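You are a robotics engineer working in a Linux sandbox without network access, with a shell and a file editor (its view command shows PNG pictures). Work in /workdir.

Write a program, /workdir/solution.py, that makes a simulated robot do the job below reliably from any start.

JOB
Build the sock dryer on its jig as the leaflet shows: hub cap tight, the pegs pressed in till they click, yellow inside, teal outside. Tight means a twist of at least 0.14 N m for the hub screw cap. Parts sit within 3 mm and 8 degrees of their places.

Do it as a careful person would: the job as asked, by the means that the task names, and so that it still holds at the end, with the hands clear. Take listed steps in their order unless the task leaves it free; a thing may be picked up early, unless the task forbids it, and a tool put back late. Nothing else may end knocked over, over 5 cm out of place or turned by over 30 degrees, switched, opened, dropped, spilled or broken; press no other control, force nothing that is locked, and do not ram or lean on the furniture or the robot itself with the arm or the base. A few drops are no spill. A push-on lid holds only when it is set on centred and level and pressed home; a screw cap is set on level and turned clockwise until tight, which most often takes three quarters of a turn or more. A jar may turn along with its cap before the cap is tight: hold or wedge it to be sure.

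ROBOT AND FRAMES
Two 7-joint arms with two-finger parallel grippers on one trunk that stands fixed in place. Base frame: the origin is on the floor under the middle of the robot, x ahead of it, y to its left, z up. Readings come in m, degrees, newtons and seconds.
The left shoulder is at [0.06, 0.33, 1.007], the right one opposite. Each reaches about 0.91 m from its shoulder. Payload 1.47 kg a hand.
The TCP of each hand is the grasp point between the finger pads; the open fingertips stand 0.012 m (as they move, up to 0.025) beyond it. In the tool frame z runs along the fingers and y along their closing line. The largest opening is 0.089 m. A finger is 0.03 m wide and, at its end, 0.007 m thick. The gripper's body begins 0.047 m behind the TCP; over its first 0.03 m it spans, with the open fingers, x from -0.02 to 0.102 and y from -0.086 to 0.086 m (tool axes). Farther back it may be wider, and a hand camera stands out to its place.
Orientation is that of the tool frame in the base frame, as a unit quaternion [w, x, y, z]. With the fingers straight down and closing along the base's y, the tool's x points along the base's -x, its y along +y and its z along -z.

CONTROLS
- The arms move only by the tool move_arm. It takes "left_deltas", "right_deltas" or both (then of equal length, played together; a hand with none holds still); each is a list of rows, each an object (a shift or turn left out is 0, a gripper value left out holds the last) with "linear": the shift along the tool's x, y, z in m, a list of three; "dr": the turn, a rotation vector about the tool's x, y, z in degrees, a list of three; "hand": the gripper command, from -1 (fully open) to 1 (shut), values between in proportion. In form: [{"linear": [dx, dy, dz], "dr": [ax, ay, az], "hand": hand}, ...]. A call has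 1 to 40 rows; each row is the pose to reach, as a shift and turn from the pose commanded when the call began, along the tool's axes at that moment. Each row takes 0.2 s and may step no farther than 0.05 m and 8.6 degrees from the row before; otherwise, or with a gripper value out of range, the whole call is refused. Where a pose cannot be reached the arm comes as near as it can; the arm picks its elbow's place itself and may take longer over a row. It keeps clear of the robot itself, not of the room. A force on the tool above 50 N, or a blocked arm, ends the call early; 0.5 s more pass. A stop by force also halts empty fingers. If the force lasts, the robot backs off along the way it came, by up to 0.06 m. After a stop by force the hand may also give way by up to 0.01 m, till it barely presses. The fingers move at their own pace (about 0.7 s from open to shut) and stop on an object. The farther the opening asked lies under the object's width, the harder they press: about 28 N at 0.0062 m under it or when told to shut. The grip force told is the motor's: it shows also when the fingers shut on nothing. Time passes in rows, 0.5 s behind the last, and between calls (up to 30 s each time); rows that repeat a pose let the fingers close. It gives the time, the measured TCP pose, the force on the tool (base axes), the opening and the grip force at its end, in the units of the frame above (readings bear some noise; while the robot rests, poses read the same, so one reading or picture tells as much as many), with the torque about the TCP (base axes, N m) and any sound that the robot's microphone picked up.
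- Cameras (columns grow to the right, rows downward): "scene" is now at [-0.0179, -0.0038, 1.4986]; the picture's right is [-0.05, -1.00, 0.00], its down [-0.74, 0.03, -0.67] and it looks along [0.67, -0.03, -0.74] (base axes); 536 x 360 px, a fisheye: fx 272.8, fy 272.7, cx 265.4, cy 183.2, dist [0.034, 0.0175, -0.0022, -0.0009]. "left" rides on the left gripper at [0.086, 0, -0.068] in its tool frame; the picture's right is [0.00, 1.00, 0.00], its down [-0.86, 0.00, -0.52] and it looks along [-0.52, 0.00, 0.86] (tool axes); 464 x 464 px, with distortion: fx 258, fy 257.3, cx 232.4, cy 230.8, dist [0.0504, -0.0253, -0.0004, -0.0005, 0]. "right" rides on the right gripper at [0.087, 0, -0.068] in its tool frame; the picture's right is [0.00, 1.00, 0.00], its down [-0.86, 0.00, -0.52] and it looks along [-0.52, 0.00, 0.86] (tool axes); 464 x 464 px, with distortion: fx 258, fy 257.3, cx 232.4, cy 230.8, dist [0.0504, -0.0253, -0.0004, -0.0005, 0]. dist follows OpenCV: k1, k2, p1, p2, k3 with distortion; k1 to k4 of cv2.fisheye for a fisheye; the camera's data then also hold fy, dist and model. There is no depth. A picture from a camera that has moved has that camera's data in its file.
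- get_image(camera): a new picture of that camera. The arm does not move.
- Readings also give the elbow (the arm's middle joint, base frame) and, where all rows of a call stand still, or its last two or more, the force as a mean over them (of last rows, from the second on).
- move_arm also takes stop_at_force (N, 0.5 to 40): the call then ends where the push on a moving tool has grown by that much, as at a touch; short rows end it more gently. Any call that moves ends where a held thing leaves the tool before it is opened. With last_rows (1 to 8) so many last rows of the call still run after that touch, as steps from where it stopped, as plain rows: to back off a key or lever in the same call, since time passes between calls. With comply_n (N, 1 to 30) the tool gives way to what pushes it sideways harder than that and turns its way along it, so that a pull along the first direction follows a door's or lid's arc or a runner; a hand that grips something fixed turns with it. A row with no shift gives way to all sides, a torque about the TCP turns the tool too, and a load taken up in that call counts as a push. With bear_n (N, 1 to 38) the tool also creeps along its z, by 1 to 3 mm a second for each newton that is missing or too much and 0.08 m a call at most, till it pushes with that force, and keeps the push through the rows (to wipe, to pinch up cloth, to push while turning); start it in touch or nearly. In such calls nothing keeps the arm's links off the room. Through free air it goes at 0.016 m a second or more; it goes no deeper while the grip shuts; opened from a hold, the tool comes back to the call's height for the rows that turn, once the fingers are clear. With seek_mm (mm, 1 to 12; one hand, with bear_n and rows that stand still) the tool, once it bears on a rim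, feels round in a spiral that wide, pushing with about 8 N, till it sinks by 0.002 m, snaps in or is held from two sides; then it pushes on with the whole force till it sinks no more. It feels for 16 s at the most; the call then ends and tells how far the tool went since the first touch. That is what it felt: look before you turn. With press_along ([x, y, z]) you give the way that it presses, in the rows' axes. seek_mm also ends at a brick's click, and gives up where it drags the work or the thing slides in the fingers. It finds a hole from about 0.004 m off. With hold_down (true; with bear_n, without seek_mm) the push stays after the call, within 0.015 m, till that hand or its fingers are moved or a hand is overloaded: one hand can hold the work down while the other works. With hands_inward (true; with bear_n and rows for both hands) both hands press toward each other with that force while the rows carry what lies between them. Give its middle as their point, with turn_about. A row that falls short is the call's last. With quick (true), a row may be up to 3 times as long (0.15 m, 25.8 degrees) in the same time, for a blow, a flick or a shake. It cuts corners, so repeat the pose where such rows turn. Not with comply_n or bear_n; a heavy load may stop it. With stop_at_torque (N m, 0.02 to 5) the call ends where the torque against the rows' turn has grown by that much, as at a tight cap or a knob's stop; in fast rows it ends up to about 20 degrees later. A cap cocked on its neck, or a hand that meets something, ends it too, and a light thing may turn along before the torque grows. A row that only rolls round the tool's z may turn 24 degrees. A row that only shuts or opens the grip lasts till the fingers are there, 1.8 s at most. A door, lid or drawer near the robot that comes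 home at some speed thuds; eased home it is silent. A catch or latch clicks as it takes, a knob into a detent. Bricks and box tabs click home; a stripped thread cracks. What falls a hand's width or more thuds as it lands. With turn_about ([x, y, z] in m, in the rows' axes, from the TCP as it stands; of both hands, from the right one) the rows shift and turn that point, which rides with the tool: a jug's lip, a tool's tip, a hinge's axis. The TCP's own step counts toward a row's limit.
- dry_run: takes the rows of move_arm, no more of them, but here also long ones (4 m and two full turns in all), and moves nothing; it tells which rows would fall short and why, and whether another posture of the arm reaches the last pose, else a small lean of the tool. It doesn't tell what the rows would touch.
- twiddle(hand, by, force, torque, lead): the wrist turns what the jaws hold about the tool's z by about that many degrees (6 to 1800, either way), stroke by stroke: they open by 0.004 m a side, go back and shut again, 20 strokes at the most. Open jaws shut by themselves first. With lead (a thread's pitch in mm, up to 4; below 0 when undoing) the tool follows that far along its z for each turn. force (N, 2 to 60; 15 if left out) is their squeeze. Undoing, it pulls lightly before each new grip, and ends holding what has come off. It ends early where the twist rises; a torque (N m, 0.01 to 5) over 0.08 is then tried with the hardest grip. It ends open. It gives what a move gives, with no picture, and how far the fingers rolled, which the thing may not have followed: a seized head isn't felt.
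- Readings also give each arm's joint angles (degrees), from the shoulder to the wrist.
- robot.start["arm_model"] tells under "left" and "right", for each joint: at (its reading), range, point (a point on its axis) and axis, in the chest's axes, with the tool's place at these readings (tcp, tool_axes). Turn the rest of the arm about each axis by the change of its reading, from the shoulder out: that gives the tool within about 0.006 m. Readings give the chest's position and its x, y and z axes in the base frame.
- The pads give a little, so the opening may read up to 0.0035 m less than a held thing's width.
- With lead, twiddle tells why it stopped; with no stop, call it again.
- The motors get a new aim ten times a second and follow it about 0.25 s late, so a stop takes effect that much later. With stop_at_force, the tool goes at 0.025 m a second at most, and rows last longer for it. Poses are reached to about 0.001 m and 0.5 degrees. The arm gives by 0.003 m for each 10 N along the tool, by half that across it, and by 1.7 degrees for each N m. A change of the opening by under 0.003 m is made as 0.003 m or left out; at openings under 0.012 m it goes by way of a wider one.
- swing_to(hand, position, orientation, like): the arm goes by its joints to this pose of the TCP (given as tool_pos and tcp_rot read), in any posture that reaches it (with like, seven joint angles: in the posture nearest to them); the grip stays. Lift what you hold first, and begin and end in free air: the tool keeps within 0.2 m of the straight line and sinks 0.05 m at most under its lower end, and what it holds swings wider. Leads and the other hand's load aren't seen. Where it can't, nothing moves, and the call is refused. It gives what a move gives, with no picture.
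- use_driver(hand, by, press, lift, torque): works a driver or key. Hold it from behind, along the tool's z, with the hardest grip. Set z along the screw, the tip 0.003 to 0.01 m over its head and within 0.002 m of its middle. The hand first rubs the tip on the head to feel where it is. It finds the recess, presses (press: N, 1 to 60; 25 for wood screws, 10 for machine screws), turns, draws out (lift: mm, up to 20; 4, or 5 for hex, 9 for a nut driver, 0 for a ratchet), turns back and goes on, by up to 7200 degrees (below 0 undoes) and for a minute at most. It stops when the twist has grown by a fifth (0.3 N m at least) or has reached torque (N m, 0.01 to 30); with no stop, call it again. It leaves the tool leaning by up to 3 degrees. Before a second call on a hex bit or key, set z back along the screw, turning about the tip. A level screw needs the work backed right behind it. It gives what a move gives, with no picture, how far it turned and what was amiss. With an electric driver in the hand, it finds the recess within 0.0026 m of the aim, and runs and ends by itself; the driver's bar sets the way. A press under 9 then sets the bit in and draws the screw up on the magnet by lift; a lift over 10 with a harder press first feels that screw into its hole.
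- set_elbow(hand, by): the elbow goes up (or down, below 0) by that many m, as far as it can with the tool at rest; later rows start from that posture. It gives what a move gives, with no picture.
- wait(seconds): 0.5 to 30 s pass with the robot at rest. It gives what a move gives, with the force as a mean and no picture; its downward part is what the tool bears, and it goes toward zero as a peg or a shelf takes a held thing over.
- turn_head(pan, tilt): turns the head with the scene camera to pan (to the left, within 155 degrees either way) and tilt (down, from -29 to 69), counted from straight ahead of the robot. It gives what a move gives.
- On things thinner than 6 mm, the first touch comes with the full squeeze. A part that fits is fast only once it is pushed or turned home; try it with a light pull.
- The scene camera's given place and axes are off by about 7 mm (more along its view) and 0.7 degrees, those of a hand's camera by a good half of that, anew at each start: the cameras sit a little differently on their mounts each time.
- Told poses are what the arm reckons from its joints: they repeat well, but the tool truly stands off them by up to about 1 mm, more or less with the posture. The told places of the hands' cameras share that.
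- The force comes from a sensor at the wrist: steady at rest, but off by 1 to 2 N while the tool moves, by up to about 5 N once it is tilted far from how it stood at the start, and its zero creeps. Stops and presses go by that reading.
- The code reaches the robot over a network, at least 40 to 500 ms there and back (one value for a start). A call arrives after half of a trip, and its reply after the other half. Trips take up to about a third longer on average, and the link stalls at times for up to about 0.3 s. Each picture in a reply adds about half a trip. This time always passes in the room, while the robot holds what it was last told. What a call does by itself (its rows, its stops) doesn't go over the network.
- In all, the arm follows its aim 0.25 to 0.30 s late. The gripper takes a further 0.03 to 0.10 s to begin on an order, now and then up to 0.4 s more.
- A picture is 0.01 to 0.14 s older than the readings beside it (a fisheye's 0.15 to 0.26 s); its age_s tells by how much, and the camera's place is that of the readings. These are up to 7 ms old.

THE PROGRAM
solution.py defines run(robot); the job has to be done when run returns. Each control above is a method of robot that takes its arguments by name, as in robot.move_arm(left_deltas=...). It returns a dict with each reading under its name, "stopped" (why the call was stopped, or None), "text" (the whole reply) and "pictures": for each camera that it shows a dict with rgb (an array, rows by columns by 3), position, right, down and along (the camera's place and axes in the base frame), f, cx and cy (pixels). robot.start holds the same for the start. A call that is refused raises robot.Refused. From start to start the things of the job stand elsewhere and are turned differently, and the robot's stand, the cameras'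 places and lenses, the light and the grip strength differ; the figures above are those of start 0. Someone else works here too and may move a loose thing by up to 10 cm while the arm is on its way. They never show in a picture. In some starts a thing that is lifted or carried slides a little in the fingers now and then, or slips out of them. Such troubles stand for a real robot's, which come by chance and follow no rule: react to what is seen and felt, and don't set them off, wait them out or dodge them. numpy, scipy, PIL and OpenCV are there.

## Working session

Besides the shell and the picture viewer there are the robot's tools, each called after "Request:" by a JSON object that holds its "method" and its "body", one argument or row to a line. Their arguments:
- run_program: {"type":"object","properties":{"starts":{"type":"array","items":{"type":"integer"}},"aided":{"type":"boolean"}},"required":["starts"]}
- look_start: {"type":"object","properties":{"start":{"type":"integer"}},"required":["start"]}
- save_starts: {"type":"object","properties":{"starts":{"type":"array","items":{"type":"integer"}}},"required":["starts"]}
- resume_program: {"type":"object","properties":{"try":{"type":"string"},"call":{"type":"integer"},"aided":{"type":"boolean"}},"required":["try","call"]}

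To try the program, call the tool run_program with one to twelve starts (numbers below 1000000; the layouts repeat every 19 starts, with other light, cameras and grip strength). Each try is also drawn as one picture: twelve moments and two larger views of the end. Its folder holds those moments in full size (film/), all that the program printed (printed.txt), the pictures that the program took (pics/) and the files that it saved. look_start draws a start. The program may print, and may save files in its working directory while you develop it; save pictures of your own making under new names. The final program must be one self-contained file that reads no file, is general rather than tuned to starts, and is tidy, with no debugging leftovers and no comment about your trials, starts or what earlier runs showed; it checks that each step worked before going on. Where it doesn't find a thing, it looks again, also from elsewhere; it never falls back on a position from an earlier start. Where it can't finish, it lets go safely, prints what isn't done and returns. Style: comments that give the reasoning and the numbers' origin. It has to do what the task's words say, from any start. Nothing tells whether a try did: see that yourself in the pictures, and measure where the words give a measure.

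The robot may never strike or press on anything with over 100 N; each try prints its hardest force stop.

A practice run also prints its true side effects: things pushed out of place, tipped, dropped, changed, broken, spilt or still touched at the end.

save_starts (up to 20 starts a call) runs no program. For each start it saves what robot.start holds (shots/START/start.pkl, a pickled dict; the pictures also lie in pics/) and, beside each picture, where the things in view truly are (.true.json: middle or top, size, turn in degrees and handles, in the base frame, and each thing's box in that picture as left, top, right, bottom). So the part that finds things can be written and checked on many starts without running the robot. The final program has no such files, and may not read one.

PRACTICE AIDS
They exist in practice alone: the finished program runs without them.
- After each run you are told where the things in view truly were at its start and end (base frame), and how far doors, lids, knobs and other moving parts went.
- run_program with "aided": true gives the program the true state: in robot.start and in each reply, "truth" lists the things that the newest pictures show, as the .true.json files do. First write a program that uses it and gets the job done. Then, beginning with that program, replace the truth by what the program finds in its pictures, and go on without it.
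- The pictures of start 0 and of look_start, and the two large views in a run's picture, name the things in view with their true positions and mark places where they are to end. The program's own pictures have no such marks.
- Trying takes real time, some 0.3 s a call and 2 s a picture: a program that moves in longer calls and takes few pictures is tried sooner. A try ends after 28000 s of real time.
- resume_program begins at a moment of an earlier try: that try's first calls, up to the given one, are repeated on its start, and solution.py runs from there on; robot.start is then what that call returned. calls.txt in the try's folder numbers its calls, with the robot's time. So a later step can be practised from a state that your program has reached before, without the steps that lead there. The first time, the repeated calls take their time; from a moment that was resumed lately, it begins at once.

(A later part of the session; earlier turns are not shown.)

```bash
cd /workdir; cat src/p3_vision.py
```

```text
# ---------------------------------------------------------------------------------- pictures

# Colours count relative to the white plastic; the board sets the balance, as it is seldom overexposed.
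BOARD_COLOUR = np.array([0.86, 0.71, 0.52])
# Weights of red, green and blue under which each plastic is brighter than all around it.
CHANNELS = {'white': (0, 0, 1), 'teal': (-1.5, 0.75, 0.75), 'yellow': (0, 1.6, -1.1)}
# Blue over red hardly depends on the shade: 0.2 on yellow, 0.58 on wood, 1 on white, 2.5 on teal.
BLUENESS = {'yellow': (0, 0.38), 'wood': (0.42, 0.74), 'white': (0.8, 1.35), 'teal': (1.5, np.inf)}


def offset(values):
    """A small pose from three shifts in mm and three turns in degrees."""
    return Pose(np.asarray(values[:3]) * MM, rot(values[3:6]))


def sample(image, pixels, way=cv2.INTER_LINEAR):
    return cv2.remap(image, np.float32(pixels[..., 0]), np.float32(pixels[..., 1]), way)


def shows(rgb, colour):
    low, high = BLUENESS[colour]
    blueness = rgb[..., 2] / np.maximum(rgb[..., 0], 0.01)
    return (blueness > low) & (blueness < high) & (rgb.max(-1) > (0.45 if colour == 'white' else 0.12))


class View:
    """A picture, its lens, the camera's pose, and which pixels are not hidden by something nearer."""

    def __init__(self, picture, mount=Pose(), white=255):
        self.rgb = np.float32(picture['rgb'] / white)
        self.focal, self.centre = np.array([[picture['f'], picture['fy']], [picture['cx'], picture['cy']]])
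        self.distortion, self.fisheye = np.array(picture['dist']), picture['model'] == 'fisheye'
        u, _, vt = np.linalg.svd(np.array([picture['right'], picture['down'], picture['along']], float).T)
        self.told = Pose(picture['position'], u @ vt)
        self.pose = self.told * mount
        self.clear = np.pad(np.ones(np.array(self.rgb.shape[:2]) - 8, np.uint8), 4)

    def lens(self, local):
        """Pixels of points given in the camera's frame."""
        x, y = (local[..., axis] / np.maximum(local[..., 2], 1e-3) for axis in (0, 1))
        d = self.distortion
        if self.fisheye:
            radius = np.hypot(x, y) + 1e-9
            angle = np.arctan(radius)
            scale = angle * np.polyval([*d[::-1], 1], angle ** 2) / radius
            x, y = x * scale, y * scale
        else:
            square = np.minimum(x * x + y * y, 2)  # beyond the picture's corners the polynomial folds back
            scale = 1 + d[0] * square + d[1] * square ** 2
            x, y = (x * scale + 2 * d[2] * x * y + d[3] * (square + 2 * x * x),
                    y * scale + 2 * d[3] * x * y + d[2] * (square + 2 * y * y))
        return np.clip(np.stack([x, y], -1) * self.focal + self.centre, -5000, 5000)

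    def project(self, points):
        return self.lens(self.pose.inverse(points))

    def hiding(self, solids, margin=3):
        """This view without the pixels on which convex solids (arrays of points) fall."""
        view = copy.copy(self)
        view.clear = self.clear.copy()
        for points in solids:
            hull = cv2.convexHull(np.int32(np.round(self.project(points))))
            cv2.fillConvexPoly(view.clear, hull, 0)
            cv2.polylines(view.clear, [hull], True, 0, 2 * margin)
        return view

    def colours(self, points):
        """For a 2-d array of points their colours, and whether they are in sight."""
        pixels = self.project(points)
        return sample(self.rgb, pixels), sample(self.clear, pixels, cv2.INTER_NEAREST) > 0


def grid(middle, half, cell):
    """A level square of points round the middle; x goes with the columns, y with the rows."""
    steps = np.arange(-round(half / cell), round(half / cell) + 1) * cell
    x, y = np.meshgrid(steps, steps)
    return middle + np.stack([x, y, 0 * x], -1)


def rim(middle, radius):
    return middle + radius * np.array([heading(angle) for angle in range(0, 360, 6)])


# ---------------------------------------------------------------------------------- edge fits

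def straight(a, b, margin=1.5, spacing=2.5):
    """Edge points with their tangents, from ends in mm.  Seen from above, the bright side is the left."""
    a, b = np.array(a, float), np.array(b, float)
    along = np.linspace(margin, length(b - a) - margin, int(length(b - a) / spacing) + 1)
    tangent = (b - a) / length(b - a)
    return np.c_[(a + along[:, None] * tangent) * MM, np.tile(tangent, (len(along), 1))]


def polygon(corners, z, **options):
    return np.vstack([straight((*a, z), (*b, z), **options) for a, b in zip(corners, np.roll(corners, -1, 0))])


def rectangle(x0, x1, half, z, **options):
    return polygon([(x0, -half), (x1, -half), (x1, half), (x0, half)], z, **options)


def arc(x, z, radius, angles=range(0, 360, 30), hole=False):
    return np.array([[*(([x, 0, z] + radius * heading(angle)) * MM), *heading(angle + (-90 if hole else 90))]
                     for angle in angles])


def placed(edges, pose):
    return np.c_[pose(edges[:, :3]), edges[:, 3:] @ pose.R.T]


# The top faces of the hub's six wedges, with a slot along x.
WEDGE = polygon([(11.48, 6.63), (34.88, 6.63), (30.74, 17.75), (23.18, 26.89)], 0, margin=2.2, spacing=2.4)
HUB_EDGES = np.vstack([placed(WEDGE, level([0, 0, 0], angle)) for angle in range(0, 360, 60)])
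# An arm's root block with its hole, then its bar and its two sockets.
ROOT_EDGES = np.vstack([rectangle(-8.8, 16.9, 5.85, 17.6), arc(0, 17.6, 3, hole=True)])
BAR_EDGES = np.vstack([straight((x0, -5.85, 12.7), (x1, -5.85, 12.7), 1, 4) for x0, x1 in ((21, 57), (77, 120))]
                      + [straight((x1, 5.85, 12.7), (x0, 5.85, 12.7), 1, 4) for x0, x1 in ((21, 57), (77, 120))]
                      + [arc(67, 15.05, 8.4, np.r_[60:121:12, 240:301:12]), arc(67, 13.9, 3.25, hole=True),
                         arc(129.8, 15.05, 8.4, range(-120, 121, 15)), arc(129.8, 13.9, 3.25, hole=True)])
ARM_EDGES = np.vstack([ROOT_EDGES, BAR_EDGES])
ARM_ENDS = np.vstack([ROOT_EDGES, arc(129.8, 15.05, 8.4, range(-60, 61, 8))])
CAP_EDGES = arc(0, 2, 29.2, range(0, 360, 5))
# The outline of the fully open fingertips in the tool frame, the mean of ten calibrated cameras.
FINGER = np.vstack([straight((15, 46.85, 11.5), (15, 50.85, 11.5), 0, 0.7),
                    straight((-13, 44.35, 11.15), (12, 44.35, 11.15), 0),
                    straight((-14.2, 44.35, -20), (-14.2, 44.35, 9), 0),
                    straight((15, 52.25, 10), (15, 52.25, 0), 0, 1.2),
                    straight((15, 53.2, -6), (15, 53.2, -18), 0, 1.5)])
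FINGER_EDGES = np.vstack([FINGER, FINGER * [1, -1, 1, -1, 1, -1]])
# The ends of a peg's two jaws.
PEG_EDGES = np.vstack([rectangle(x0, x1, 6, 0, margin=0.9, spacing=1.3) for x0, x1 in ((-4.2, -1.5), (1.5, 4.2))])


def nearest_edges(view, image, edges, reach):
    """Across each edge (in the camera's frame), the strongest fall of brightness within reach pixels.

    Gives its pixel, the direction searched, a weight for its contrast, and whether it is in sight."""
    pixels = view.lens(edges[:, :3])
    tangents = view.lens(edges[:, :3] + 1e-4 * edges[:, 3:]) - pixels
    tangents /= np.linalg.norm(tangents, axis=1)[:, None] + 1e-12
    normals = np.c_[-tangents[:, 1], tangents[:, 0]]
    steps = np.arange(-reach - 2, reach + 2.01, 0.25)
    lines = pixels[:, None] + steps[:, None] * normals[:, None]
    profiles = sum(sample(image, lines + aside * tangents[:, None], cv2.INTER_CUBIC) for aside in (-0.7, 0, 0.7)) / 3
    fall = -np.gradient(cv2.GaussianBlur(profiles, (0, 1), 2), 0.25, axis=1)
    if image.ndim == 3:  # any change of colour counts
        fall = np.linalg.norm(fall, axis=2)
    before, here, after = fall[:, :-2], fall[:, 1:-1], fall[:, 2:]
    steps = steps[1:-1]
    peaks = np.where((here >= before) & (here > after) & (np.abs(steps) <= reach),
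                     here * np.exp(-0.5 * (steps / reach) ** 2), 0)
    best = peaks.argmax(1)
    a, b, c = (values[np.arange(len(best)), best] for values in (before, here, after))
    found = pixels + (steps[best] + 0.125 * (a - c) / np.minimum(a - 2 * b + c, -1e-9))[:, None] * normals
    seen = sample(view.clear, pixels[None], cv2.INTER_NEAREST)[0] > 0
    # The pictures' grain makes falls of up to 0.01 a pixel.
    return found, normals, seen * (peaks.max(1) > 0) * np.clip((b - 0.01) / 0.035, 0, 1), seen


Match = collections.namedtuple('Match', 'value score seen')


def fit(views, colour, model, spread, reaches, start=0):
    """Finds the small values x for which the edges model(x), one set a view, lie on the pictures' edges.

    spread tells how far each value may be off.  One more value is fitted with them: by how many pixels
    blur has swollen the bright areas.  The match also tells which share of the edges in sight fits
    (score), and which share is in sight (seen)."""
    images = [view.rgb @ np.float32(CHANNELS[colour]) if colour else view.rgb for view in views]
    spread = np.r_[spread, 0.3]
    x, free = np.zeros(len(spread)), np.nonzero(spread)[0]
    x[:-1] = start
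    for reach in reaches:
        found, normals, weights, seen = map(np.concatenate, zip(*(
            nearest_edges(*both, reach) for both in zip(views, images, model(x[:-1])))))

        def misses(x):
            pixels = np.vstack([view.lens(edges[:, :3]) for view, edges in zip(views, model(x[:-1]))])
            return ((pixels - found) * normals).sum(1) + x[-1]

        miss = misses(x)
        J = np.array([(misses(x + 0.01 * np.eye(len(x))[i]) - miss) / 0.01 for i in free]).T
        for scale in np.maximum(reach / 2 * 0.6 ** np.arange(8), 0.25):
            trust = weights / (1 + (miss / scale) ** 2) / 0.3 ** 2  # a good edge is found to 0.3 pixels
            step = -np.linalg.solve(J.T @ (J * trust[:, None]) + np.diag(spread[free] ** -2.0),
                                    J.T @ (trust * miss) + x[free] / spread[free] ** 2)
            x[free] += step
            miss = miss + J @ step
    return Match(x[:-1], ((weights > 0.25) & (np.abs(miss) < 0.7)).sum() / max(seen.sum(), 1), seen.mean())


def fit_pose(views, colour, edges, pose, spread, reaches=(4, 3, 2, 1.5)):
    """The pose of a part near the one given; spread is in mm and degrees along the part's own axes."""
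    match = fit(views, colour, lambda x: [placed(edges, view.pose.inverse * pose * offset(x)) for view in views],
                spread, reaches)
    return match._replace(value=pose * offset(match.value))


def search(view, colour, edges, pose, spans, steps):
    """The pose under which the edges show the most contrast, of all within spans along x, y and in yaw."""
    xs, ys, yaws = (np.arange(-span, span + 1e-6, step) for span, step in zip(spans, steps))
    shifts = np.array([[x, y, 0] for x in xs for y in ys]) * MM
    aside = np.cross(UP, edges[:, 3:]) * steps[1] * MM
    image = view.rgb @ np.float32(CHANNELS[colour])
    guesses = []
    for yaw in yaws:
        middle = edges[:, :3].mean(0) * [1, 1, 0]
        turn = level(middle, yaw) * Pose(-middle)
        bright, dark = (view.project(pose(turn(edges[:, :3] + side) + shifts[:, None])) for side in (aside, -aside))
        seen = sample(view.clear, bright, cv2.INTER_NEAREST) * sample(view.clear, dark, cv2.INTER_NEAREST)
        contrast = (seen * (sample(image, bright) - sample(image, dark))).sum(1)
        guesses.append((contrast.max(), pose * (turn + shifts[contrast.argmax()])))
    return max(guesses, key=lambda guess: guess[0])[1]


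# ---------------------------------------------------------------------------------- finding things

def spot_jig(view, middle, half, heights):
    """The hub's top, from the board: a disc of light wood with a white middle.  None if there is none."""
    cell, reach = 6 * MM, BOARD_RADIUS + 25 * MM
    radius = np.linalg.norm(grid(np.zeros(3), reach, cell), axis=-1)
    template = np.float32(np.clip((BOARD_RADIUS - radius) / cell + 0.5, 0, 1) - 2 * (radius < 30 * MM))
    # Red and green over blue: high on the board, half as high on the table, low on all that is white.
    image = view.rgb @ np.float32([0.5, 0.5, -1])
    best, hub = 0.62, None  # a board in full sight scores 0.7 to 0.9, other things up to 0.6
    for height in heights:
        points = grid(np.r_[middle[:2], height], half + reach, cell)
        # Where the picture ends, a chequer stands in for it, which matches nothing.
        chequer = np.float32(np.indices(points.shape[:2]).sum(0) % 2 * 2 * image.mean())
        plan = np.where(view.colours(points)[1], sample(image, view.project(points)), chequer)
        scores = cv2.matchTemplate(plan, template, cv2.TM_CCOEFF_NORMED)
        if scores.max() > best:
            row, column = np.array(np.unravel_index(scores.argmax(), scores.shape)) + len(template) // 2
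            best, hub = scores.max(), points[row, column] - BOARD * UP
    return hub


def fit_hub(view, middle):
    """The hub's pose near a middle known to 20 mm, with its x along one of the slots."""
    pose = search(view, 'white', HUB_EDGES, level(middle), (20, 20, 30), (2, 2, 5))
    return fit_pose([view], 'white', HUB_EDGES, pose, (3, 3, 15, 0, 0, 3))


def calibrate(views, hubs, camera):
    """The camera's error on its mount and the hub's true pose, from the hub as each view has it.

    The robot's data put that error at about 4 mm and 0.4 degrees.  The views of the hub give it to a
    millimetre only, since the tool itself stands up to that far off; the open fingertips, seen against
    the board in the second view, give the rest.  camera is the told pose of the camera in the tool frame."""
    spread = np.r_[4, 4, 4, 0.4, 0.4, 0.4, 9, 9, 15, 0, 0, 3, np.full(3 * len(views), 0.4)]
    first = hubs[0]
    hubs = [level(hub.p, first.yaw + wrap(hub.yaw - first.yaw, 60)) for hub in hubs]

    def model(x):
        mount, hub = offset(x[:6]), first * offset(x[6:12])
        return ([placed(HUB_EDGES, (view.told * mount).inverse * (hub + own * MM))
                 for view, own in zip(views, x[12:].reshape(-1, 3))]
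                + [placed(FINGER_EDGES, (camera * mount).inverse)])

    def misses(shares):
        pixels = [view.lens(edges[:, :3]) - view.project(hub(HUB_EDGES[:, :3]))
                  for view, edges, hub in zip(views, model(shares * spread), hubs)]
        return np.r_[np.ravel(pixels), shares]

    rough = least_squares(misses, np.zeros(len(spread))).x * spread
    match = fit(views + views[1:2], 'white', model, spread, (6, 4, 3, 2, 1.5), rough)
    return match._replace(value=(offset(match.value[:6]), first * offset(match.value[6:12])))


def presence(view, points, colour):
    """1 where the points show the colour, -1 where they show another, 0 where they are out of sight."""
    rgb, seen = view.colours(points)
    return np.float32(seen * (2 * shows(rgb, colour) - 1))


def peaks(scores, least, apart):
    """Rows and columns of the highest scores, at least so many cells apart."""
    scores = scores.copy()
    while scores.max() > least:
        row, column = np.unravel_index(scores.argmax(), scores.shape)
        cv2.circle(scores, (int(column), int(row)), apart, float(scores.min()), -1)
        yield row, column


def spot_arms(view, middle, half):
    """Matches of the arms that lie face up on the level of the middle, at most half a side from it."""
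    cell = 2 * MM
    points = grid(middle + 14 * MM * UP, half, cell)
    white = presence(view, points, 'white')
    x, y, _ = np.moveaxis(grid(np.zeros(3), 80 * MM, cell), -1, 0)
    yaws, scores = np.arange(0, 180, 4), []
    for yaw in yaws:  # a white stripe with something else on both sides, beyond where its flanks may show
        along, aside = np.abs(np.stack([x, y, 0 * x], -1) @ rot(yaw * UP)[:, :2]).transpose(2, 0, 1)
        stripe = (aside < 4 * MM) & (along < 72 * MM)
        sides = (aside > 13 * MM) & (aside < 17 * MM) & (along < 72 * MM)
        scores.append(cv2.filter2D(white, -1, np.float32(stripe / stripe.sum() - sides / sides.sum()) / 2))
    scores = np.array(scores)
    found = []
    for row, column in peaks(scores.max(0), 0.4, 6):
        centre, yaw = np.r_[points[row, column, :2], middle[2]], yaws[scores[:, row, column].argmax()]
        if not any(np.all(np.abs(match.value.inverse(centre)[:2] - [ARM_MIDDLE, 0]) < [0.12, 0.012])
                   for match in found):
            match = orient_arm(view, centre, yaw)
            if match.score > 0.85 and match.seen > 0.4:  # the wrong way round, 0.8 of the edges still fit
                found.append(match)
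    return found


def orient_arm(view, centre, yaw):
    """Fits an arm to a white stripe, trying both ways round and all places along it."""
    matches = []
    for pose in (level(centre, yaw), level(centre, yaw + 180)):
        pose = search(view, 'white', ARM_EDGES, pose * Pose([-ARM_MIDDLE, 0, 0]), (0, 8, 6), (1, 1, 1))
        matches.append(fit_arm(view, search(view, 'white', ARM_EDGES, pose, (60, 1, 0), (1, 1, 1))))
    return max(matches, key=lambda match: (match.score - 0.85) * match.seen)


def fit_arm(view, pose):
    return fit_pose([view], 'white', ARM_EDGES, pose, (4, 5, 0.7, 0, 0, 3), (5, 3, 2, 1.5))


def spot_caps(view, middle, half):
    """Matches of the cap, if it stands on the level of the middle."""
    points = grid(middle + FLANGE_TOP * UP, half, 2 * MM)
    radius = np.linalg.norm(grid(np.zeros(3), 40 * MM, 2 * MM), axis=-1)
    disc, around = radius < 27 * MM, (radius > 33 * MM) & (radius < 40 * MM)
    scores = cv2.filter2D(presence(view, points, 'teal'), -1, np.float32(disc / disc.sum() - around / around.sum()) / 2)
    matches = [fit_cap(view, level(np.r_[points[place][:2], middle[2]])) for place in peaks(scores, 0.5, 25)]
    return [match for match in matches if match.score > 0.6 and match.seen > 0.4]


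def fit_cap(view, pose):
    return fit_pose([view], 'teal', CAP_EDGES, pose, (5, 5, 0.7, 0, 0, 0), (6, 4, 2, 1.5))


def spot_pegs(view, middle, half, colour):
    """Matches of the pegs that stand upright with their tops on the level of the middle.

    Where one stands, nearly all of an upright line shows its colour; the rest is its spring and slots."""
    points = grid(middle, half, 1.5 * MM)
    line = np.mean([presence(view, points - depth * MM * UP, colour) > 0 for depth in range(0, 49, 8)], 0)
    scores = cv2.GaussianBlur(line, (0, 0), 1.5)
    scores *= cv2.blur(line, (21, 21)) < 0.55  # the cap is wider than any peg
    matches = [orient_peg(view, points[place], colour) for place in peaks(scores, 0.65, 14)]
    return [match for match in matches if match.score > 0.6 and match.seen > 0.8]


def orient_peg(view, top, colour):
    pose = search(view, colour, PEG_EDGES, level(top), (9, 9, 90), (1, 1, 15))
    return fit_pose([view], colour, PEG_EDGES, pose, (1, 1, 0.7, 0, 0, 8), (2, 1.5, 1.2))


# ---------------------------------------------------------------------------------- the parts

class Kind:
    """One kind of part.  Its body is a list of cylinders (one end, other end, radius), in mm."""

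    def __init__(self, name, colour, body, edges, width, opening, turns):
        self.name, self.colour, self.edges, self.turns = name, colour, edges, turns
        self.width, self.opening = width, opening  # between the pads, and of the fingers before and after
        self.body = [(np.array(a) * MM, np.array(b) * MM, radius * MM) for a, b, radius in body]
        skin = []
        for a, b, radius in self.body:
            across = np.linalg.svd([b - a])[2][1:]
            skin += [[*(middle + radius * heading(angle)[:2] @ across), 0] for angle in range(0, 360, 30)
                     for middle in np.linspace(a, b, int(length(b - a) / (10 * MM)) + 2)]
        self.skin = np.array(skin)

    def solids(self, pose):
        for a, b, radius in self.body:
            a, b = pose(a), pose(b)
            yield a, b, radius, max(a[2], b[2]) + radius * length((b - a)[:2]) / length(b - a)


PEG_BODY = [((0, 0, 0), (0, 0, -55), 8.5), ((0, 0, -55), (0, 0, -65), 3)]
ARM = Kind('arm', 'white', [((-2, 0, 8.8), (132, 0, 8.8), 8.8)], ARM_EDGES, BAR_WIDTH, 24 * MM, [0])
CAP = Kind('cap', 'teal', [((0, 0, 0), (0, 0, 2), 29.3), ((0, 0, 0), (0, 0, 18), 16)], CAP_EDGES,
           2 * KNOB_RADIUS, 43 * MM, range(0, 360, 15))
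YELLOW, TEAL = (Kind(colour + ' peg', colour, PEG_BODY, PEG_EDGES, BAR_WIDTH, 24 * MM, [0, 180])
                for colour in ('yellow', 'teal'))


class Part:
    def __init__(self, kind, pose):
        self.kind, self.pose = kind, pose

    @property
    def middle(self):
        return self.pose(self.kind.skin[:, :3].mean(0))

    def grips(self):
        """Poses of the tool that take the part."""
        kind, pose = self.kind, self.pose
        if kind is ARM:  # on the bar, as near the root as the fingers clear the hub
            places = [(pose([36 * MM, 0, 2 * MM]), pose.yaw + turn, lean)
                      for turn in (0, 180) for lean in range(-20, 46, 5)]
        elif kind is CAP:  # on the knob, 2 mm above the flange
            places = [(pose([0, 0, 4 * MM]), yaw, lean) for yaw in range(0, 360, 10) for lean in range(0, 57, 4)]
        else:  # the farther the tool leans, the higher it has to stay over the other pegs
            places = [(pose([0, 0, np.interp(lean, (15, 60), (-30, -20)) * MM]), pose.yaw + turn, lean)
                      for turn in (0, 180) for lean in range(0, 68, 3)]
        return [pinch(point, yaw, lean, kind.width) for point, yaw, lean in places]

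    def refit(self, view):
        """The match of the part in a close view, near the pose that it is thought to have."""
        kind = self.kind
        if kind is ARM:
            return fit_arm(view, search(view, 'white', ARM_EDGES, self.pose, (6, 6, 4), (1, 1, 1)))
        if kind is CAP:
            return fit_cap(view, search(view, 'teal', CAP_EDGES, self.pose, (10, 10, 0), (2, 2, 1)))
        pose = search(view, kind.colour, PEG_EDGES, self.pose, (4, 4, 10), (0.5, 0.8, 5))
        return fit_pose([view], None, PEG_EDGES, pose, (1, 1, 0.7, 0, 0, 3), (2, 1.5))
```

```bash
cd /workdir; cat src/p2_hand.py
```

```text
# ---------------------------------------------------------------------------------- the robot

# From the arm model: the wrist's last bend lies 247 mm behind the TCP and 76 mm off the tool's axis,
# and at most 649 mm from the shoulder.  The last 4 mm are left unused, as the arm gets inexact there.
WRIST_BACK, WRIST_ASIDE, STRETCH = 247 * MM, 76 * MM, 645 * MM
NO_LOAD = np.zeros((0, 4))


class Link:
    """The robot and its newest readings, shared by both hands."""

    def __init__(self, robot):
        self.robot, self.readings = robot, robot.start

    def call(self, control, **arguments):
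        try:
            self.readings = getattr(self.robot, control)(**arguments)
        except self.robot.Refused as refusal:
            raise Trouble(f'{control} was refused: {refusal}')
        return self.readings

    def heard(self, *sounds):
        lines = [line for line in self.readings['text'].splitlines() if line.startswith('heard')]
        return any(sound in line for line in lines for sound in sounds)

    def picture(self, camera):
        return self.robot.get_image(camera=camera)['pictures'][camera]


class Hand:
    """One arm: its kinematics, its clearance in the room, and its moves."""

    def __init__(self, link, side, room):
        self.link, self.side, self.room = link, side, room
        start = link.robot.start
        model = start['arm_model'][side]
        chest = Pose(start['chest position'], np.array(start['chest axes']).T)
        self.zero, self.limits = np.array(model['at']), np.array(model['range'], float)
        self.points, self.axes = chest(model['point']), np.array(model['axis']) @ chest.R.T
        self.axes /= np.linalg.norm(self.axes, axis=1)[:, None]
        self.end = chest * Pose(model['tcp'], np.array(model['tool_axes']).T)
        self.shoulder = self.points[0]
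        self.aim = self.pose  # the pose last commanded; under a push it differs from the measured one
        self.part, self.held = None, None  # the part in the fingers, and its pose in the tool frame
        self.view = View(link.picture(side))
        self.camera = self.pose.inverse * self.view.told
        self.mount, self.white = Pose(), 255

    def reading(self, name):
        return np.array(self.link.readings[f'{self.side}_{name}'], float)

    @property
    def pose(self):
        return Pose(self.reading('tool_pos'), Rotation.from_quat(np.roll(self.reading('tcp_rot'), -1)).as_matrix())

    @property
    def opening(self):
        return float(self.reading('opening'))

    @property
    def force(self):
        return self.reading('contact_force')

    @property
    def load(self):
        return NO_LOAD if self.part is None else balls(self.held, self.part.kind.skin)

    def azimuth(self, point):
        return bearing(point - self.shoulder)

    # ------------------------------------------------------------------------------ kinematics

    def forward(self, joints):
        """The tool's pose, and each joint's centre and axis."""
        p, R, points, axes = np.zeros(3), np.eye(3), [], []
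        for point, axis, angle in zip(self.points, self.axes, joints - self.zero):
            points.append(p + R @ point)
            axes.append(R @ axis)
            R = R @ rot(axis * angle)
            p = points[-1] - R @ point
        return Pose(p, R) * self.end, np.array(points), np.array(axes)

    def wrist(self, pose):
        """Where the wrist's last bend lies when it is turned towards the shoulder."""
        back = pose.p - WRIST_BACK * pose.R[:, 2]
        aside = self.shoulder - back
        aside -= (aside @ pose.R[:, 2]) * pose.R[:, 2]
        return back + WRIST_ASIDE * aside / max(length(aside), 1e-6)

    def stretch(self, pose):
        return length(self.wrist(pose) - self.shoulder)

    def solve(self, pose, joints, swivel=0.0):
        """Joint angles for a pose by damped least squares, the third joint near swivel; or None."""
        joints = np.array(joints, float)
        for _ in range(60):
            reached, points, axes = self.forward(joints)
            miss = np.r_[pose.p - reached.p, 0.2 * np.radians(rotvec(pose.R @ reached.R.T)),
                         0.005 * np.radians(swivel - joints[2])]
            J = np.r_[np.cross(axes, reached.p - points).T, 0.2 * axes.T, 0.005 * np.eye(7)[2:3]]
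            step = np.degrees(np.linalg.solve(J.T @ J + 2e-5 * np.eye(7), J.T @ miss))
            # 8 degrees are kept from each joint's end for the short straight moves that follow.
            moved = np.clip(joints + step * min(1, 20 / np.abs(step).max()),
                            self.limits[:, 0] + 8, self.limits[:, 1] - 8)
            done, joints = np.abs(moved - joints).max() < 0.05, moved
            if done:
                break
        return joints if length(miss[:6]) < 1.5 * MM else None

    def posture(self, pose):
        """A posture with the elbow up and the wrist little twisted, or None."""
        if self.stretch(pose) > STRETCH + 1e-4:
            return None
        spin = np.sign(self.axes[0, 2])
        azimuth = self.azimuth(self.wrist(pose))
        turn = -spin * wrap(pose.yaw - azimuth)
        best, best_cost = None, np.inf
        for twist, bend in ((0, 40), (0, -40), (70, 40), (-70, 40)):
            joints = self.solve(pose, [spin * azimuth, 30, 0, 100, twist, bend, wrap(turn - twist)])
            if joints is not None and self.room.gap(self.links(joints)) > 3 * MM:
                cost = 2 * abs(joints[2]) + abs(joints[4]) + 0.3 * abs(joints[6])
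                if cost < best_cost:
                    best, best_cost = joints, cost
                if abs(joints[2]) < 10 and abs(joints[4]) < 70:
                    break
        return best

    # ------------------------------------------------------------------------------ clearance

    def links(self, joints):
        """Balls that cover the forearm and the wrist; the radii are from pictures of the arm."""
        _, points, axes = self.forward(joints)
        elbow, wrist = points[3], points[5]
        return np.array([[*(wrist + side * axes[5]), 45 * MM] for side in (-45 * MM, 0, 45 * MM)]
                        + [[*(wrist + share * (elbow - wrist)), 55 * MM] for share in np.linspace(0.25, 1, 6)])

    def gap(self, pose, opening, skip=(), load=NO_LOAD):
        """Clearance of the gripper and its load at a pose."""
        return self.room.gap(balls(pose, np.vstack([gripper_hull(round(opening, 3)), load])), skip)

    def fits(self, poses, opening, skip=(), load=NO_LOAD, gap=1 * MM):
        return (all(self.stretch(pose) <= STRETCH + 1e-4 for pose in poses)
                and all(self.gap(pose, opening, skip, load) >= gap for pose in poses))

    def raised(self, pose, by):
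        """The pose lifted, and drawn towards the shoulder as far as the reach demands."""
        pose = pose + by * UP
        for _ in range(100):
            if self.stretch(pose) <= STRETCH:
                break
            pose = pose + -2 * MM * heading(self.azimuth(self.wrist(pose)))
        return pose

    def effort(self, pose, opening, skip=()):
        """How awkward it is to work at a pose and to rise from it; infinite where it cannot be done."""
        way = [pose + height * MM * UP for height in (0, 14, 28)]
        stretch = max(self.stretch(step) for step in way)
        if stretch > STRETCH - 2 * MM:  # the work may prove to be that much farther
            return np.inf
        gap = min(self.gap(step, opening, skip) for step in way)
        if gap < 1 * MM:
            return np.inf
        tilt = np.degrees(np.arccos(np.clip(-pose.R[2, 2], -1, 1)))
        return (tilt / 30 + abs(wrap(pose.yaw - self.azimuth(pose.p))) / 200
                + max(0, 1 - gap / (6 * MM)) * 2 + max(0, 1 - (STRETCH - stretch) / (15 * MM)) * 2)

    # ------------------------------------------------------------------------------ the camera

    def picture(self):
        """A picture at rest.  Its place is taken from the tool's reading, on which the moves are based too."""
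        self.link.call('wait', seconds=0.5)
        picture = self.link.picture(self.side)
        return dict(picture, position=self.pose.p - View(picture).told.R @ self.camera.inverse.p)

    def look(self):
        self.view = View(self.picture(), self.mount, self.white)
        return self.past_gripper(self.view)

    def past_gripper(self, view):
        body = prism((-47, -25, 25, -52, 52), (-55, -27, 27, -52, 52), 0)
        pose = view.told * self.camera.inverse
        return view.hiding([pose(part[:, :3]) for part in finger_parts(self.opening) + [body]])

    def past_load(self, view):
        return view.hiding([(view.told * self.camera.inverse)(self.load[:, :3])] if self.part else [])

    def viewpoint(self, target, distance, yaw, lean):
        """A pose from which the camera looks straight at the target, leaning more if need be; or None."""
        for more in range(0, 65 - lean, 5):
            camera = Pose(R=tool(yaw, lean + more)) * self.camera
            pose = Pose(target - camera([0, 0, distance]), tool(yaw, lean + more))
            if self.fits([pose], FULL_OPENING, gap=20 * MM) and self.posture(pose) is not None:
                return pose

    def vantage(self, pose, points):
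        """The pose just above and beside the given one from which most of the points are in sight.

        The arm's errors change little over so short a way, so what is measured there holds at the pose."""
        view = self.past_load(self.past_gripper(self.view))
        options = []
        for up, back, aside in itertools.product((45, 60, 80, 110), (0, 25, 50, 75), (0, 25, -25, 50, -50)):
            option = self.raised(pose + level([0, 0, 0], pose.yaw)([-back, aside, 0]) * MM, up * MM)
            pixels = view.lens((option * self.camera * self.mount).inverse(points))
            seen = sample(view.clear, pixels[None], cv2.INTER_NEAREST).mean()
            options.append((length(option.p - pose.p) / 0.2 - seen, option))
        for _, option in sorted(options, key=lambda pair: pair[0]):
            if self.fits([option], self.opening, load=self.load, gap=10 * MM) and self.posture(option) is not None:
                return option
        raise Trouble(f'the {self.side} hand has no place to look from')

    # ------------------------------------------------------------------------------ moves

    def play(self, poses, opening=None, **options):
        """Runs through the poses, one a row; tells whether the call was stopped."""
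        here = self.aim.inverse
        rows = [{'linear': (here * pose).p.tolist(), 'dr': rotvec((here * pose).R).tolist()} for pose in poses]
        if opening is not None:
            for row in rows:
                row['hand'] = float(np.clip(1 - 2 * opening / FULL_OPENING, -1, 1))
        reply = self.link.call('move_arm', **{self.side + '_deltas': rows}, **options)
        # The robot takes the measured pose as its new aim after a stop, a shortfall or a search.
        reset = reply['stopped'] or 'out of reach' in reply['text'] or 'bear_n' in options
        self.aim = self.pose if reset else poses[-1]
        return bool(reply['stopped'])

    def grip(self, opening):
        if abs(opening - self.opening) > 1.5 * MM:
            self.play([self.aim] * 2, opening)

    def line(self, pose, step=25 * MM, opening=None, **options):
        """A straight move, in calls of 40 rows at the most; tells whether it was stopped."""
        for _ in range(8):
            poses = between(self.aim, pose, step, 7)
            if self.play(poses[:40], opening, **options):
                return True
            if len(poses) <= 40:
                break
        return False

    def move(self, pose, careful=False, opening=None):
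        """A straight move through free air.  Near things it goes slowly and stops at a touch."""
        touch = {'stop_at_force': 6} if careful else {}
        for _ in range(2):  # after a push the aim may be off at first
            if self.line(pose, (5 if careful else 25) * MM, opening, **touch):
                raise Trouble(f'the {self.side} hand was stopped on its way')
            if length(self.pose.p - pose.p) < 2 * MM:
                return
            self.aim = self.pose
        if length(self.pose.p - pose.p) > 4 * MM:
            raise Trouble(f'the {self.side} hand fell short')

    def touch(self, pose, beyond):
        """Comes down towards a pose until something is felt; tells how far above the pose that was."""
        for _ in range(2):  # a chamfer may stop it once
            self.line(pose + -beyond * UP, 2 * MM, stop_at_force=4)
            if self.pose.p[2] < pose.p[2] + 2 * MM:
                break
        return self.pose.p[2] - pose.p[2]

    def seek(self):
        """Feels round for the hole that the part in the fingers has just missed."""
        self.play([self.aim] * 3, bear_n=8, seek_mm=3, press_along=(self.aim.R.T @ -UP).tolist())

    def press(self, pose):
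        """Pushes straight down to a pose until a snap is heard; tells whether it was.

        A steady push grows by only 1 N for each millimetre of aim, and it bends the arm aside and tilts
        the tool.  So each step also takes out most of what the tool has strayed from its line."""
        rest = self.force[2]
        for _ in range(24):
            here = self.pose
            back = Pose(0.7 * (pose.p - here.p) * [1, 1, 0], rot(0.7 * rotvec(pose.R @ here.R.T)))
            stopped = self.play([Pose(self.aim.p + back.p - 3 * MM * UP, back.R @ self.aim.R)])
            if self.link.heard('snap', 'click'):
                return True
            # Push fits take up to about 35 N; the robot itself stops at 50.
            if stopped or self.force[2] - rest > 41 or self.pose.p[2] < pose.p[2] - 12 * MM:
                break
        return False

    def swing_is_clear(self, start, end, gap):
        count = int(np.abs(end - start).max() / 2.5) + 2
        for share in np.linspace(0, 1, count):
            joints = start + share * (end - start)
            if (self.gap(self.forward(joints)[0], self.opening, load=self.load) < gap
                    or self.room.gap(self.links(joints)) < gap):
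                return False
        return True

    def travel(self, goal):
        """Goes to a pose in free air, no higher than need be, so that a part would not fall far.

        Long straight moves let the elbow sink towards the table; so the arm swings by its joints to
        a chosen posture above the goal and comes down from there."""
        here, now = self.pose, self.reading('joint angles')
        gap = 16 * MM  # the arm model is good to 6 mm, and a swing is fast
        if (length(goal.p - here.p) < 0.1 and length(rotvec(here.R.T @ goal.R)) < 12
                and self.fits(between(here, goal, 10 * MM, 4), self.opening, load=self.load, gap=8 * MM)):
            return self.move(goal)
        final = self.posture(goal)
        if final is None:
            raise Trouble(f'the {self.side} hand cannot reach its goal')
        lifts = np.array([0, 20, 40, 65, 90, 120, 160, 210]) * MM
        starts = [(lift, self.raised(here, lift)) for lift in lifts]
        starts = [(lift, pose, self.solve(pose, now, now[2]) if lift else now) for lift, pose in starts]
        ends = [(lift, self.raised(goal, lift)) for lift in lifts]
        ends = [(lift, pose, self.solve(pose, final, final[2])) for lift, pose in ends]
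        starts, ends = ([(lift, pose, joints) for lift, pose, joints in options if joints is not None
                         and self.gap(pose, self.opening, load=self.load) >= gap] for options in (starts, ends))
        for (up, start, first), (down, end, last) in sorted(itertools.product(starts, ends),
                                                            key=lambda pair: pair[0][0] + pair[1][0]):
            if self.swing_is_clear(first, last, gap):
                if up:
                    self.move(start)
                self.swing(end, last)
                if down:
                    self.move(goal, careful=self.gap(goal, self.opening, load=self.load) < gap)
                return
        raise Trouble(f'the {self.side} hand has no clear way to its goal')

    def swing(self, pose, joints):
        quaternion = np.roll(Rotation.from_matrix(pose.R).as_quat(), 1)
        reply = self.link.call('swing_to', hand=self.side, position=pose.p.tolist(), orientation=quaternion.tolist(),
                               like=joints.tolist())
        self.aim = self.pose if reply['stopped'] else pose
        if reply['stopped']:
            raise Trouble(f'the {self.side} hand was stopped in a swing')
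```

```bash
cd /workdir; sed -n 1,330p src/p4_job.py
```

```text
# ---------------------------------------------------------------------------------- the bench

class Bench:
    """The jig, the table round it and the loose parts on it, as the hands' cameras have seen them."""

    def __init__(self, robot):
        self.link = Link(robot)
        self.room = Room(min(robot.start[side + '_tool_pos'][2] for side in ('left', 'right')) - 0.15)
        self.hands = [Hand(self.link, side, self.room) for side in ('left', 'right')]
        self.workers = []  # the hands that reach the jig, once their cameras are calibrated
        self.hub, self.parts, self.bare = None, [], None

    def park(self, hand, angle=60):
        """Puts a hand out to its side, high above the table and out of the other's way."""
        angle = angle if hand.side == 'left' else -angle
        pose = Pose(hand.shoulder + 0.33 * heading(angle) + 0.05 * UP, tool(angle))
        if length(hand.pose.p - pose.p) > 20 * MM:
            hand.travel(pose)

    def use(self, hand):
        for other in self.hands:
            if other is not hand:
                self.park(other)
        return hand

    def find_jig(self):
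        """The hub's place to about 40 mm, by the head camera."""
        for angle in (60, 90):
            for hand in self.hands:
                self.park(hand, angle)
            for pan in (self.link.readings['head pan, tilt'][0], 0, 45, -45, 90, -90):
                self.link.call('turn_head', pan=pan, tilt=45)
                self.link.call('wait', seconds=0.5)  # the head's pictures lag
                middle = spot_jig(View(self.link.picture('scene')), 0.5 * heading(pan), 0.6,
                                  np.arange(0.6, 0.96, 0.015))
                if middle is not None:
                    return middle
        raise Trouble('the jig is not to be seen')

    def set_up(self):
        middle = self.find_jig()
        self.place_hub(level(middle))
        self.bare = np.zeros(self.cells(0).shape[:2], bool)
        self.bare[:, :len(self.bare) // 2 + round(0.19 / CELL)] = True  # nothing tall stands before the jig's far rim
        self.map_walls()
        self.bare[:] = False
        views = []
        for hand in sorted(self.hands, key=lambda hand: length(hand.shoulder - middle)):
            view = self.calibrate(hand)
            if view is not None:
                self.workers.append(hand)
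                views.append(view)
        if not self.workers:
            raise Trouble('no hand gets a clear look at the hub')
        for view in views:
            self.map_table(view)

    def place_hub(self, hub):
        self.hub = hub
        self.room.table = hub.p[2] + TABLE
        self.room.put('jig', (hub.p, hub.p, BOARD_RADIUS + 1 * MM, hub.p[2] + BOARD))
        self.room.put('hub', (hub.p, hub.p, HUB_RADIUS, hub.p[2]), (hub.p, hub.p, 7 * MM, hub.p[2] + POST_HEIGHT))
        self.room.put('unseen', (hub.p, hub.p, 0.5, hub.p[2]))

    def calibrate(self, hand):
        """Calibrates a hand's camera on the hub; gives its widest view, or None if the hand is no use."""
        azimuth = hand.azimuth(self.hub.p)
        middle, pictures, hubs = self.hub.p, [], []
        for distance, turn, lean in ((0.3, 0, 45), (0.17, 0, 30), (0.17, -60, 30), (0.17, 60, 30), (0.17, 0, 15)):
            pose = hand.viewpoint(middle, distance, azimuth + turn, lean)
            if pose is None:
                continue
            self.use(hand).grip(FULL_OPENING)
            hand.travel(pose)
            picture = hand.picture()
            if not pictures:
                middle = spot_jig(View(picture), middle, 0.08, middle[2] + BOARD + np.arange(-70, 71, 5) * MM)
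                if middle is None:
                    return None
            match = fit_hub(View(picture), middle)
            if match.score > 0.8:
                pictures.append(picture)
                hubs.append(match.value)
                if len(pictures) == 1:
                    middle = match.value.p
                    self.place_hub(self.hub if self.workers else match.value)
        if len(pictures) < 3:
            return None
        match = calibrate([View(picture) for picture in pictures], hubs, hand.camera)
        if match.score < 0.8:
            return None
        hand.mount, hub = match.value
        self.place_hub(self.hub.towards(level(hub.p, self.hub.yaw + wrap(hub.yaw - self.hub.yaw, 60)),
                                        1 / (len(self.workers) + 1)))
        rgb, seen = hand.past_gripper(View(pictures[0], hand.mount)).colours(rim(hub.p + BOARD * UP, 0.1)[None])
        hand.white = 255 * np.median(rgb[seen], 0) / BOARD_COLOUR
        return hand.past_gripper(View(pictures[0], hand.mount, hand.white))

    # ------------------------------------------------------------------------------ the table

    @property
    def frame(self):
        """On the table under the hub, with x away from the robot."""
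        return level(self.hub.p + TABLE * UP, bearing(self.hub.p))

    def cells(self, height):
        return self.frame(grid(height * UP, 0.5, CELL))

    def past_board(self, view):
        return view.hiding([rim(self.hub.p + BOARD * UP, BOARD_RADIUS)])

    def map_table(self, view):
        """Notes where the table is seen with nothing on it but parts."""
        rgb, seen = self.past_board(view).colours(self.cells(0))
        self.bare |= seen & (shows(rgb, 'wood') | shows(rgb, 'teal') | shows(rgb, 'yellow'))
        self.map_walls()

    def table_top(self):
        """The cells of bare table, with gaps as narrow as an arm closed, and those under the board."""
        under = np.linalg.norm(grid(np.zeros(3), 0.5, CELL), axis=-1) < BOARD_RADIUS + 25 * MM
        return cv2.morphologyEx(np.uint8(self.bare | under), cv2.MORPH_CLOSE, np.ones((5, 5))) > 0

    def map_walls(self):
        """Beyond the jig, whatever is not bare table may be the leaflet, which stands 0.3 m high."""
        top, cells = self.table_top(), self.cells(0)
        near = len(top) // 2 + round(0.1 / CELL)
        firsts = [cells[row, near + np.argmin(np.r_[top[row:row + 3, near:-1].all(0), False])]
                  for row in range(0, len(top) - 2, 3)]
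        ahead, left = self.frame.R.T[:2]
        self.room.put('leaflet', *[(first + CELL * (ahead + left), first + 0.3 * ahead, 2 * CELL, self.room.table + 0.3)
                                   for first in firsts])

    def on_table(self, points):
        """Whether the points all lie over the table, 20 mm from its edges."""
        top = cv2.erode(np.uint8(self.table_top()), np.ones((9, 9)))
        places = self.frame.inverse(points)[None, :, :2] / CELL + len(top) // 2
        return sample(top, places, cv2.INTER_NEAREST).all()

    # ------------------------------------------------------------------------------ loose parts

    def move_part(self, part, pose):
        part.pose = pose
        self.room.put(part, *part.kind.solids(pose))

    def remove_part(self, part):
        self.parts.remove(part)
        self.room.forget(part)

    def spot_parts(self, view):
        """All the loose parts in a view, each with how well it is seen."""
        table, low = self.frame.p, self.past_board(view)
        matches = [(ARM, match) for match in spot_arms(low, table, 0.48)]
        matches += [(CAP, match) for match in spot_caps(low, table, 0.48)]
        matches += [(kind, match) for kind in (YELLOW, TEAL)
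                    for match in spot_pegs(view, table + PEG_IN_RACK * UP, 0.45, kind.colour)
                    if length((match.value.p - table)[:2]) > BOARD_RADIUS]
        return [(match.score * match.seen / length(match.value.p - view.pose.p), Part(kind, match.value))
                for kind, match in matches]

    def survey(self):
        """Looks at the table all round the jig, and notes the loose parts afresh."""
        self.room.put('unseen', (self.hub.p, self.hub.p, 0.5, self.hub.p[2]))
        targets = [self.frame(0.28 * heading(angle)) for angle in (-135, -90, -50, 135, 90, 50)]
        sightings = []
        for target in targets:
            hand = min(self.workers, key=lambda hand: length(hand.shoulder - target))
            pose = hand.viewpoint(target, 0.32, hand.azimuth(target), 30)
            if pose is not None:
                self.use(hand).grip(FULL_OPENING)
                hand.travel(pose)
                view = hand.look()
                self.map_table(view)
                sightings += self.spot_parts(view)
        for part in list(self.parts):
            self.remove_part(part)
        for _, part in sorted(sightings, key=lambda pair: -pair[0]):
            if self.room.gap(np.r_[part.middle, 0][None], skip=set(self.room.solids) - set(self.parts) | {'table'}) > 0:
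                self.parts.append(part)
                self.move_part(part, part.pose)
        if 'rack' not in self.room.solids:  # a plate 17 mm high that reaches 35 mm beyond the pegs
            self.room.put('rack', *[(part.middle, part.middle, 35 * MM, self.room.table + 17 * MM)
                                    for part in self.parts if part.kind in (YELLOW, TEAL)])
        self.room.forget('unseen')


CELL = 5 * MM

# ---------------------------------------------------------------------------------- the job

Plan = collections.namedtuple('Plan', 'hand part held slot turn')
CAP_SET_ON, CAP_PITCH = 6.3 * MM, 2 * MM


class Job(Bench):
    """The building of the dryer."""

    def __init__(self, robot):
        super().__init__(robot)
        self.open = {ARM: list(range(6)), CAP: [0], YELLOW: list(range(6)), TEAL: list(range(6))}
        self.tight = False

    def seat(self, kind, slot):
        """Where a part belongs; the cap, where it rests before it is turned."""
        if kind is CAP:
            return self.hub + CAP_SET_ON * UP
        arm = self.hub * level(BOARD * UP + PIN_RADIUS * heading(60 * slot), 60 * slot)
        return arm if kind is ARM else on_socket(arm, kind)

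    # ------------------------------------------------------------------------------ planning

    def lifts_clear(self, part):
        skin = balls(part.pose, part.kind.skin)
        return self.room.gap(skin, (part, 'table', 'rack')) > 2 * MM

    def plan(self, kind):
        """The easiest way to bring a part of this kind to an open place, or None.

        Near parts go first, which clears the way to the others; and each part goes to the hardest place
        that it can be brought to."""
        pairs = itertools.product([part for part in self.parts if part.kind is kind], self.workers)
        for part, hand in sorted(pairs, key=lambda pair: length(pair[0].middle - pair[1].shoulder)):
            if not self.lifts_clear(part):
                continue
            options = collections.defaultdict(list)
            for grip in part.grips():
                taking = hand.effort(grip, kind.opening, [part])
                if taking < np.inf:
                    held = grip.inverse * part.pose
                    for slot, turn in itertools.product(self.open[kind], kind.turns):
                        pose = self.seat(kind, slot) * level([0, 0, 0], turn) * held.inverse
                        options[slot].append((taking + hand.effort(pose, kind.opening), grip, pose,
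                                              Plan(hand, part, held, slot, turn)))
            best = [next((option for option in sorted(ways, key=lambda option: option[0])[:30] if option[0] < np.inf
                          and all(hand.posture(pose) is not None for pose in option[1:3])), None)
                    for ways in options.values()]
            if any(best):
                return max(filter(None, best), key=lambda option: option[0])[3]

    # ------------------------------------------------------------------------------ taking

    def measure(self, hand, part, pose):
        """Looks at a part from above a pose of the tool; tells whether it lies where it was thought to."""
        hand.travel(hand.vantage(pose, part.pose(part.kind.edges[:, :3])))
        view = hand.look()
        match = part.refit(self.past_board(view) if part.middle[2] < self.hub.p[2] - 0.05 else view)
        if match.score < 0.6 or match.seen < 0.3:
            raise Trouble(f'the {part.kind.name} is not where it was')
        change = part.pose.inverse * match.value
        self.move_part(part, match.value)
        return length(change.p) < 5 * MM and abs(change.yaw) < 4

    def take(self, hand, part, held):
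        """Grips a part so that it has this pose in the tool frame; tells whether it did."""
        kind = part.kind
        self.use(hand).grip(kind.opening)
        if not self.measure(hand, part, part.pose * held.inverse):
            return False
        grip = part.pose * held.inverse
        top = max(solid[3] for solid in kind.solids(part.pose))
        above = top + 6 * MM - grip(gripper_hull(kind.opening)[:, :3])[:, 2].min()
        hand.travel(hand.raised(grip, above + 4 * MM))
        hand.move(grip, careful=True)
        hand.grip(0)
        if abs(hand.opening - kind.width) > 2.5 * MM:
            hand.grip(kind.opening)
            raise Trouble(f'the fingers missed the {kind.name}')
        self.remove_part(part)
        hand.part, hand.held = part, hand.pose.inverse * part.pose
        hand.held.p[1] = 0  # the fingers centre it
        return True

    def lift(self, hand):
        """Lifts the part a little, too little to catch under the board, and puts it back if it is held amiss."""
        grip = hand.aim
        hand.move(grip + 28 * MM * UP, careful=True)
        try:
            self.check_hold(hand, hand.look())
        except Trouble:
            hand.touch(grip, 0)
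            self.let_go(hand)
            raise

    def let_go(self, hand):
        """Opens the fingers and draws them up, clear of the part."""
        kind, hand.part = hand.part.kind, None
        hand.grip(kind.opening)
        hand.move(hand.raised(hand.pose, 14 * MM), careful=True)
        hand.move(hand.raised(hand.pose, 26 * MM))

    def check_hold(self, hand, view):
        """Makes sure that the part is still in the fingers, and notes how it lies there."""
        kind = hand.part.kind
        if abs(hand.opening - kind.width) > 2.5 * MM:
            raise Trouble(f'the {kind.name} has slipped out of the fingers')
        pose = view.told * hand.camera.inverse
        if kind is ARM:
            match = fit_pose([view], 'white', ARM_EDGES, pose * hand.held, (2, 0.5, 1, 0, 1.5, 0.5))
            # Shifted by one socket, most of an arm's edges fit as well as before; its ends do not.
            if min(match.score, fit_pose([view], 'white', ARM_ENDS, match.value, np.zeros(6), [1.5]).score) < 0.6:
                raise Trouble('the arm does not lie in the fingers as it should')
        elif kind is CAP:
            match = fit_pose([view], 'teal', CAP_EDGES, pose * hand.held, (2, 0.5, 0.7, 0, 0, 0))
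        else:
            return
        if match.score > 0.6:
            hand.held = pose.inverse * match.value

    # ------------------------------------------------------------------------------ shifting

    def awkwardness(self, part, pose):
        """How far a part at a pose is from lying in easy reach with room round it."""
        skin = balls(pose, part.kind.skin)
        point = pose([36 * MM if part.kind is ARM else 0, 0, 0])
        # Upright, the tool reaches 0.71 m; the round cap can be taken with the tool leaning outwards.
        far = min(length((point - hand.shoulder)[:2]) for hand in self.workers) - (0.8 if part.kind is CAP else 0.66)
        from_board = np.linalg.norm((skin[:, :3] - self.hub.p)[:, :2], axis=1).min() - BOARD_RADIUS
        return (max(0, far) + 2 * max(0, 60 * MM - from_board)
                + 2 * max(0, 22 * MM - self.room.gap(skin, (part, 'table', 'jig'))))

    def slides(self, part, end):
        """Whether a part can slide to a pose without meeting anything or getting farther under the board."""
        way = [balls(pose, part.kind.skin) for pose in [part.pose] + between(part.pose, end, 10 * MM, 10)]
        gaps = [self.room.gap(skin, (part, 'table')) for skin in way]
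        return min(gaps) >= min(gaps[0] - 0.5 * MM, 4 * MM) and self.on_table(way[-1][:, :3])

    def shifts(self, part):
        """Ways to move a part nearer or more into the open: the pose it gets, how, and the way's length."""
        if part.kind is ARM:
            for distance in np.array([-90, -60, -30, 30, 50, 70, 90]) * MM:
                yield part.pose * Pose([distance, 0, 0]), self.drag, abs(distance)
```

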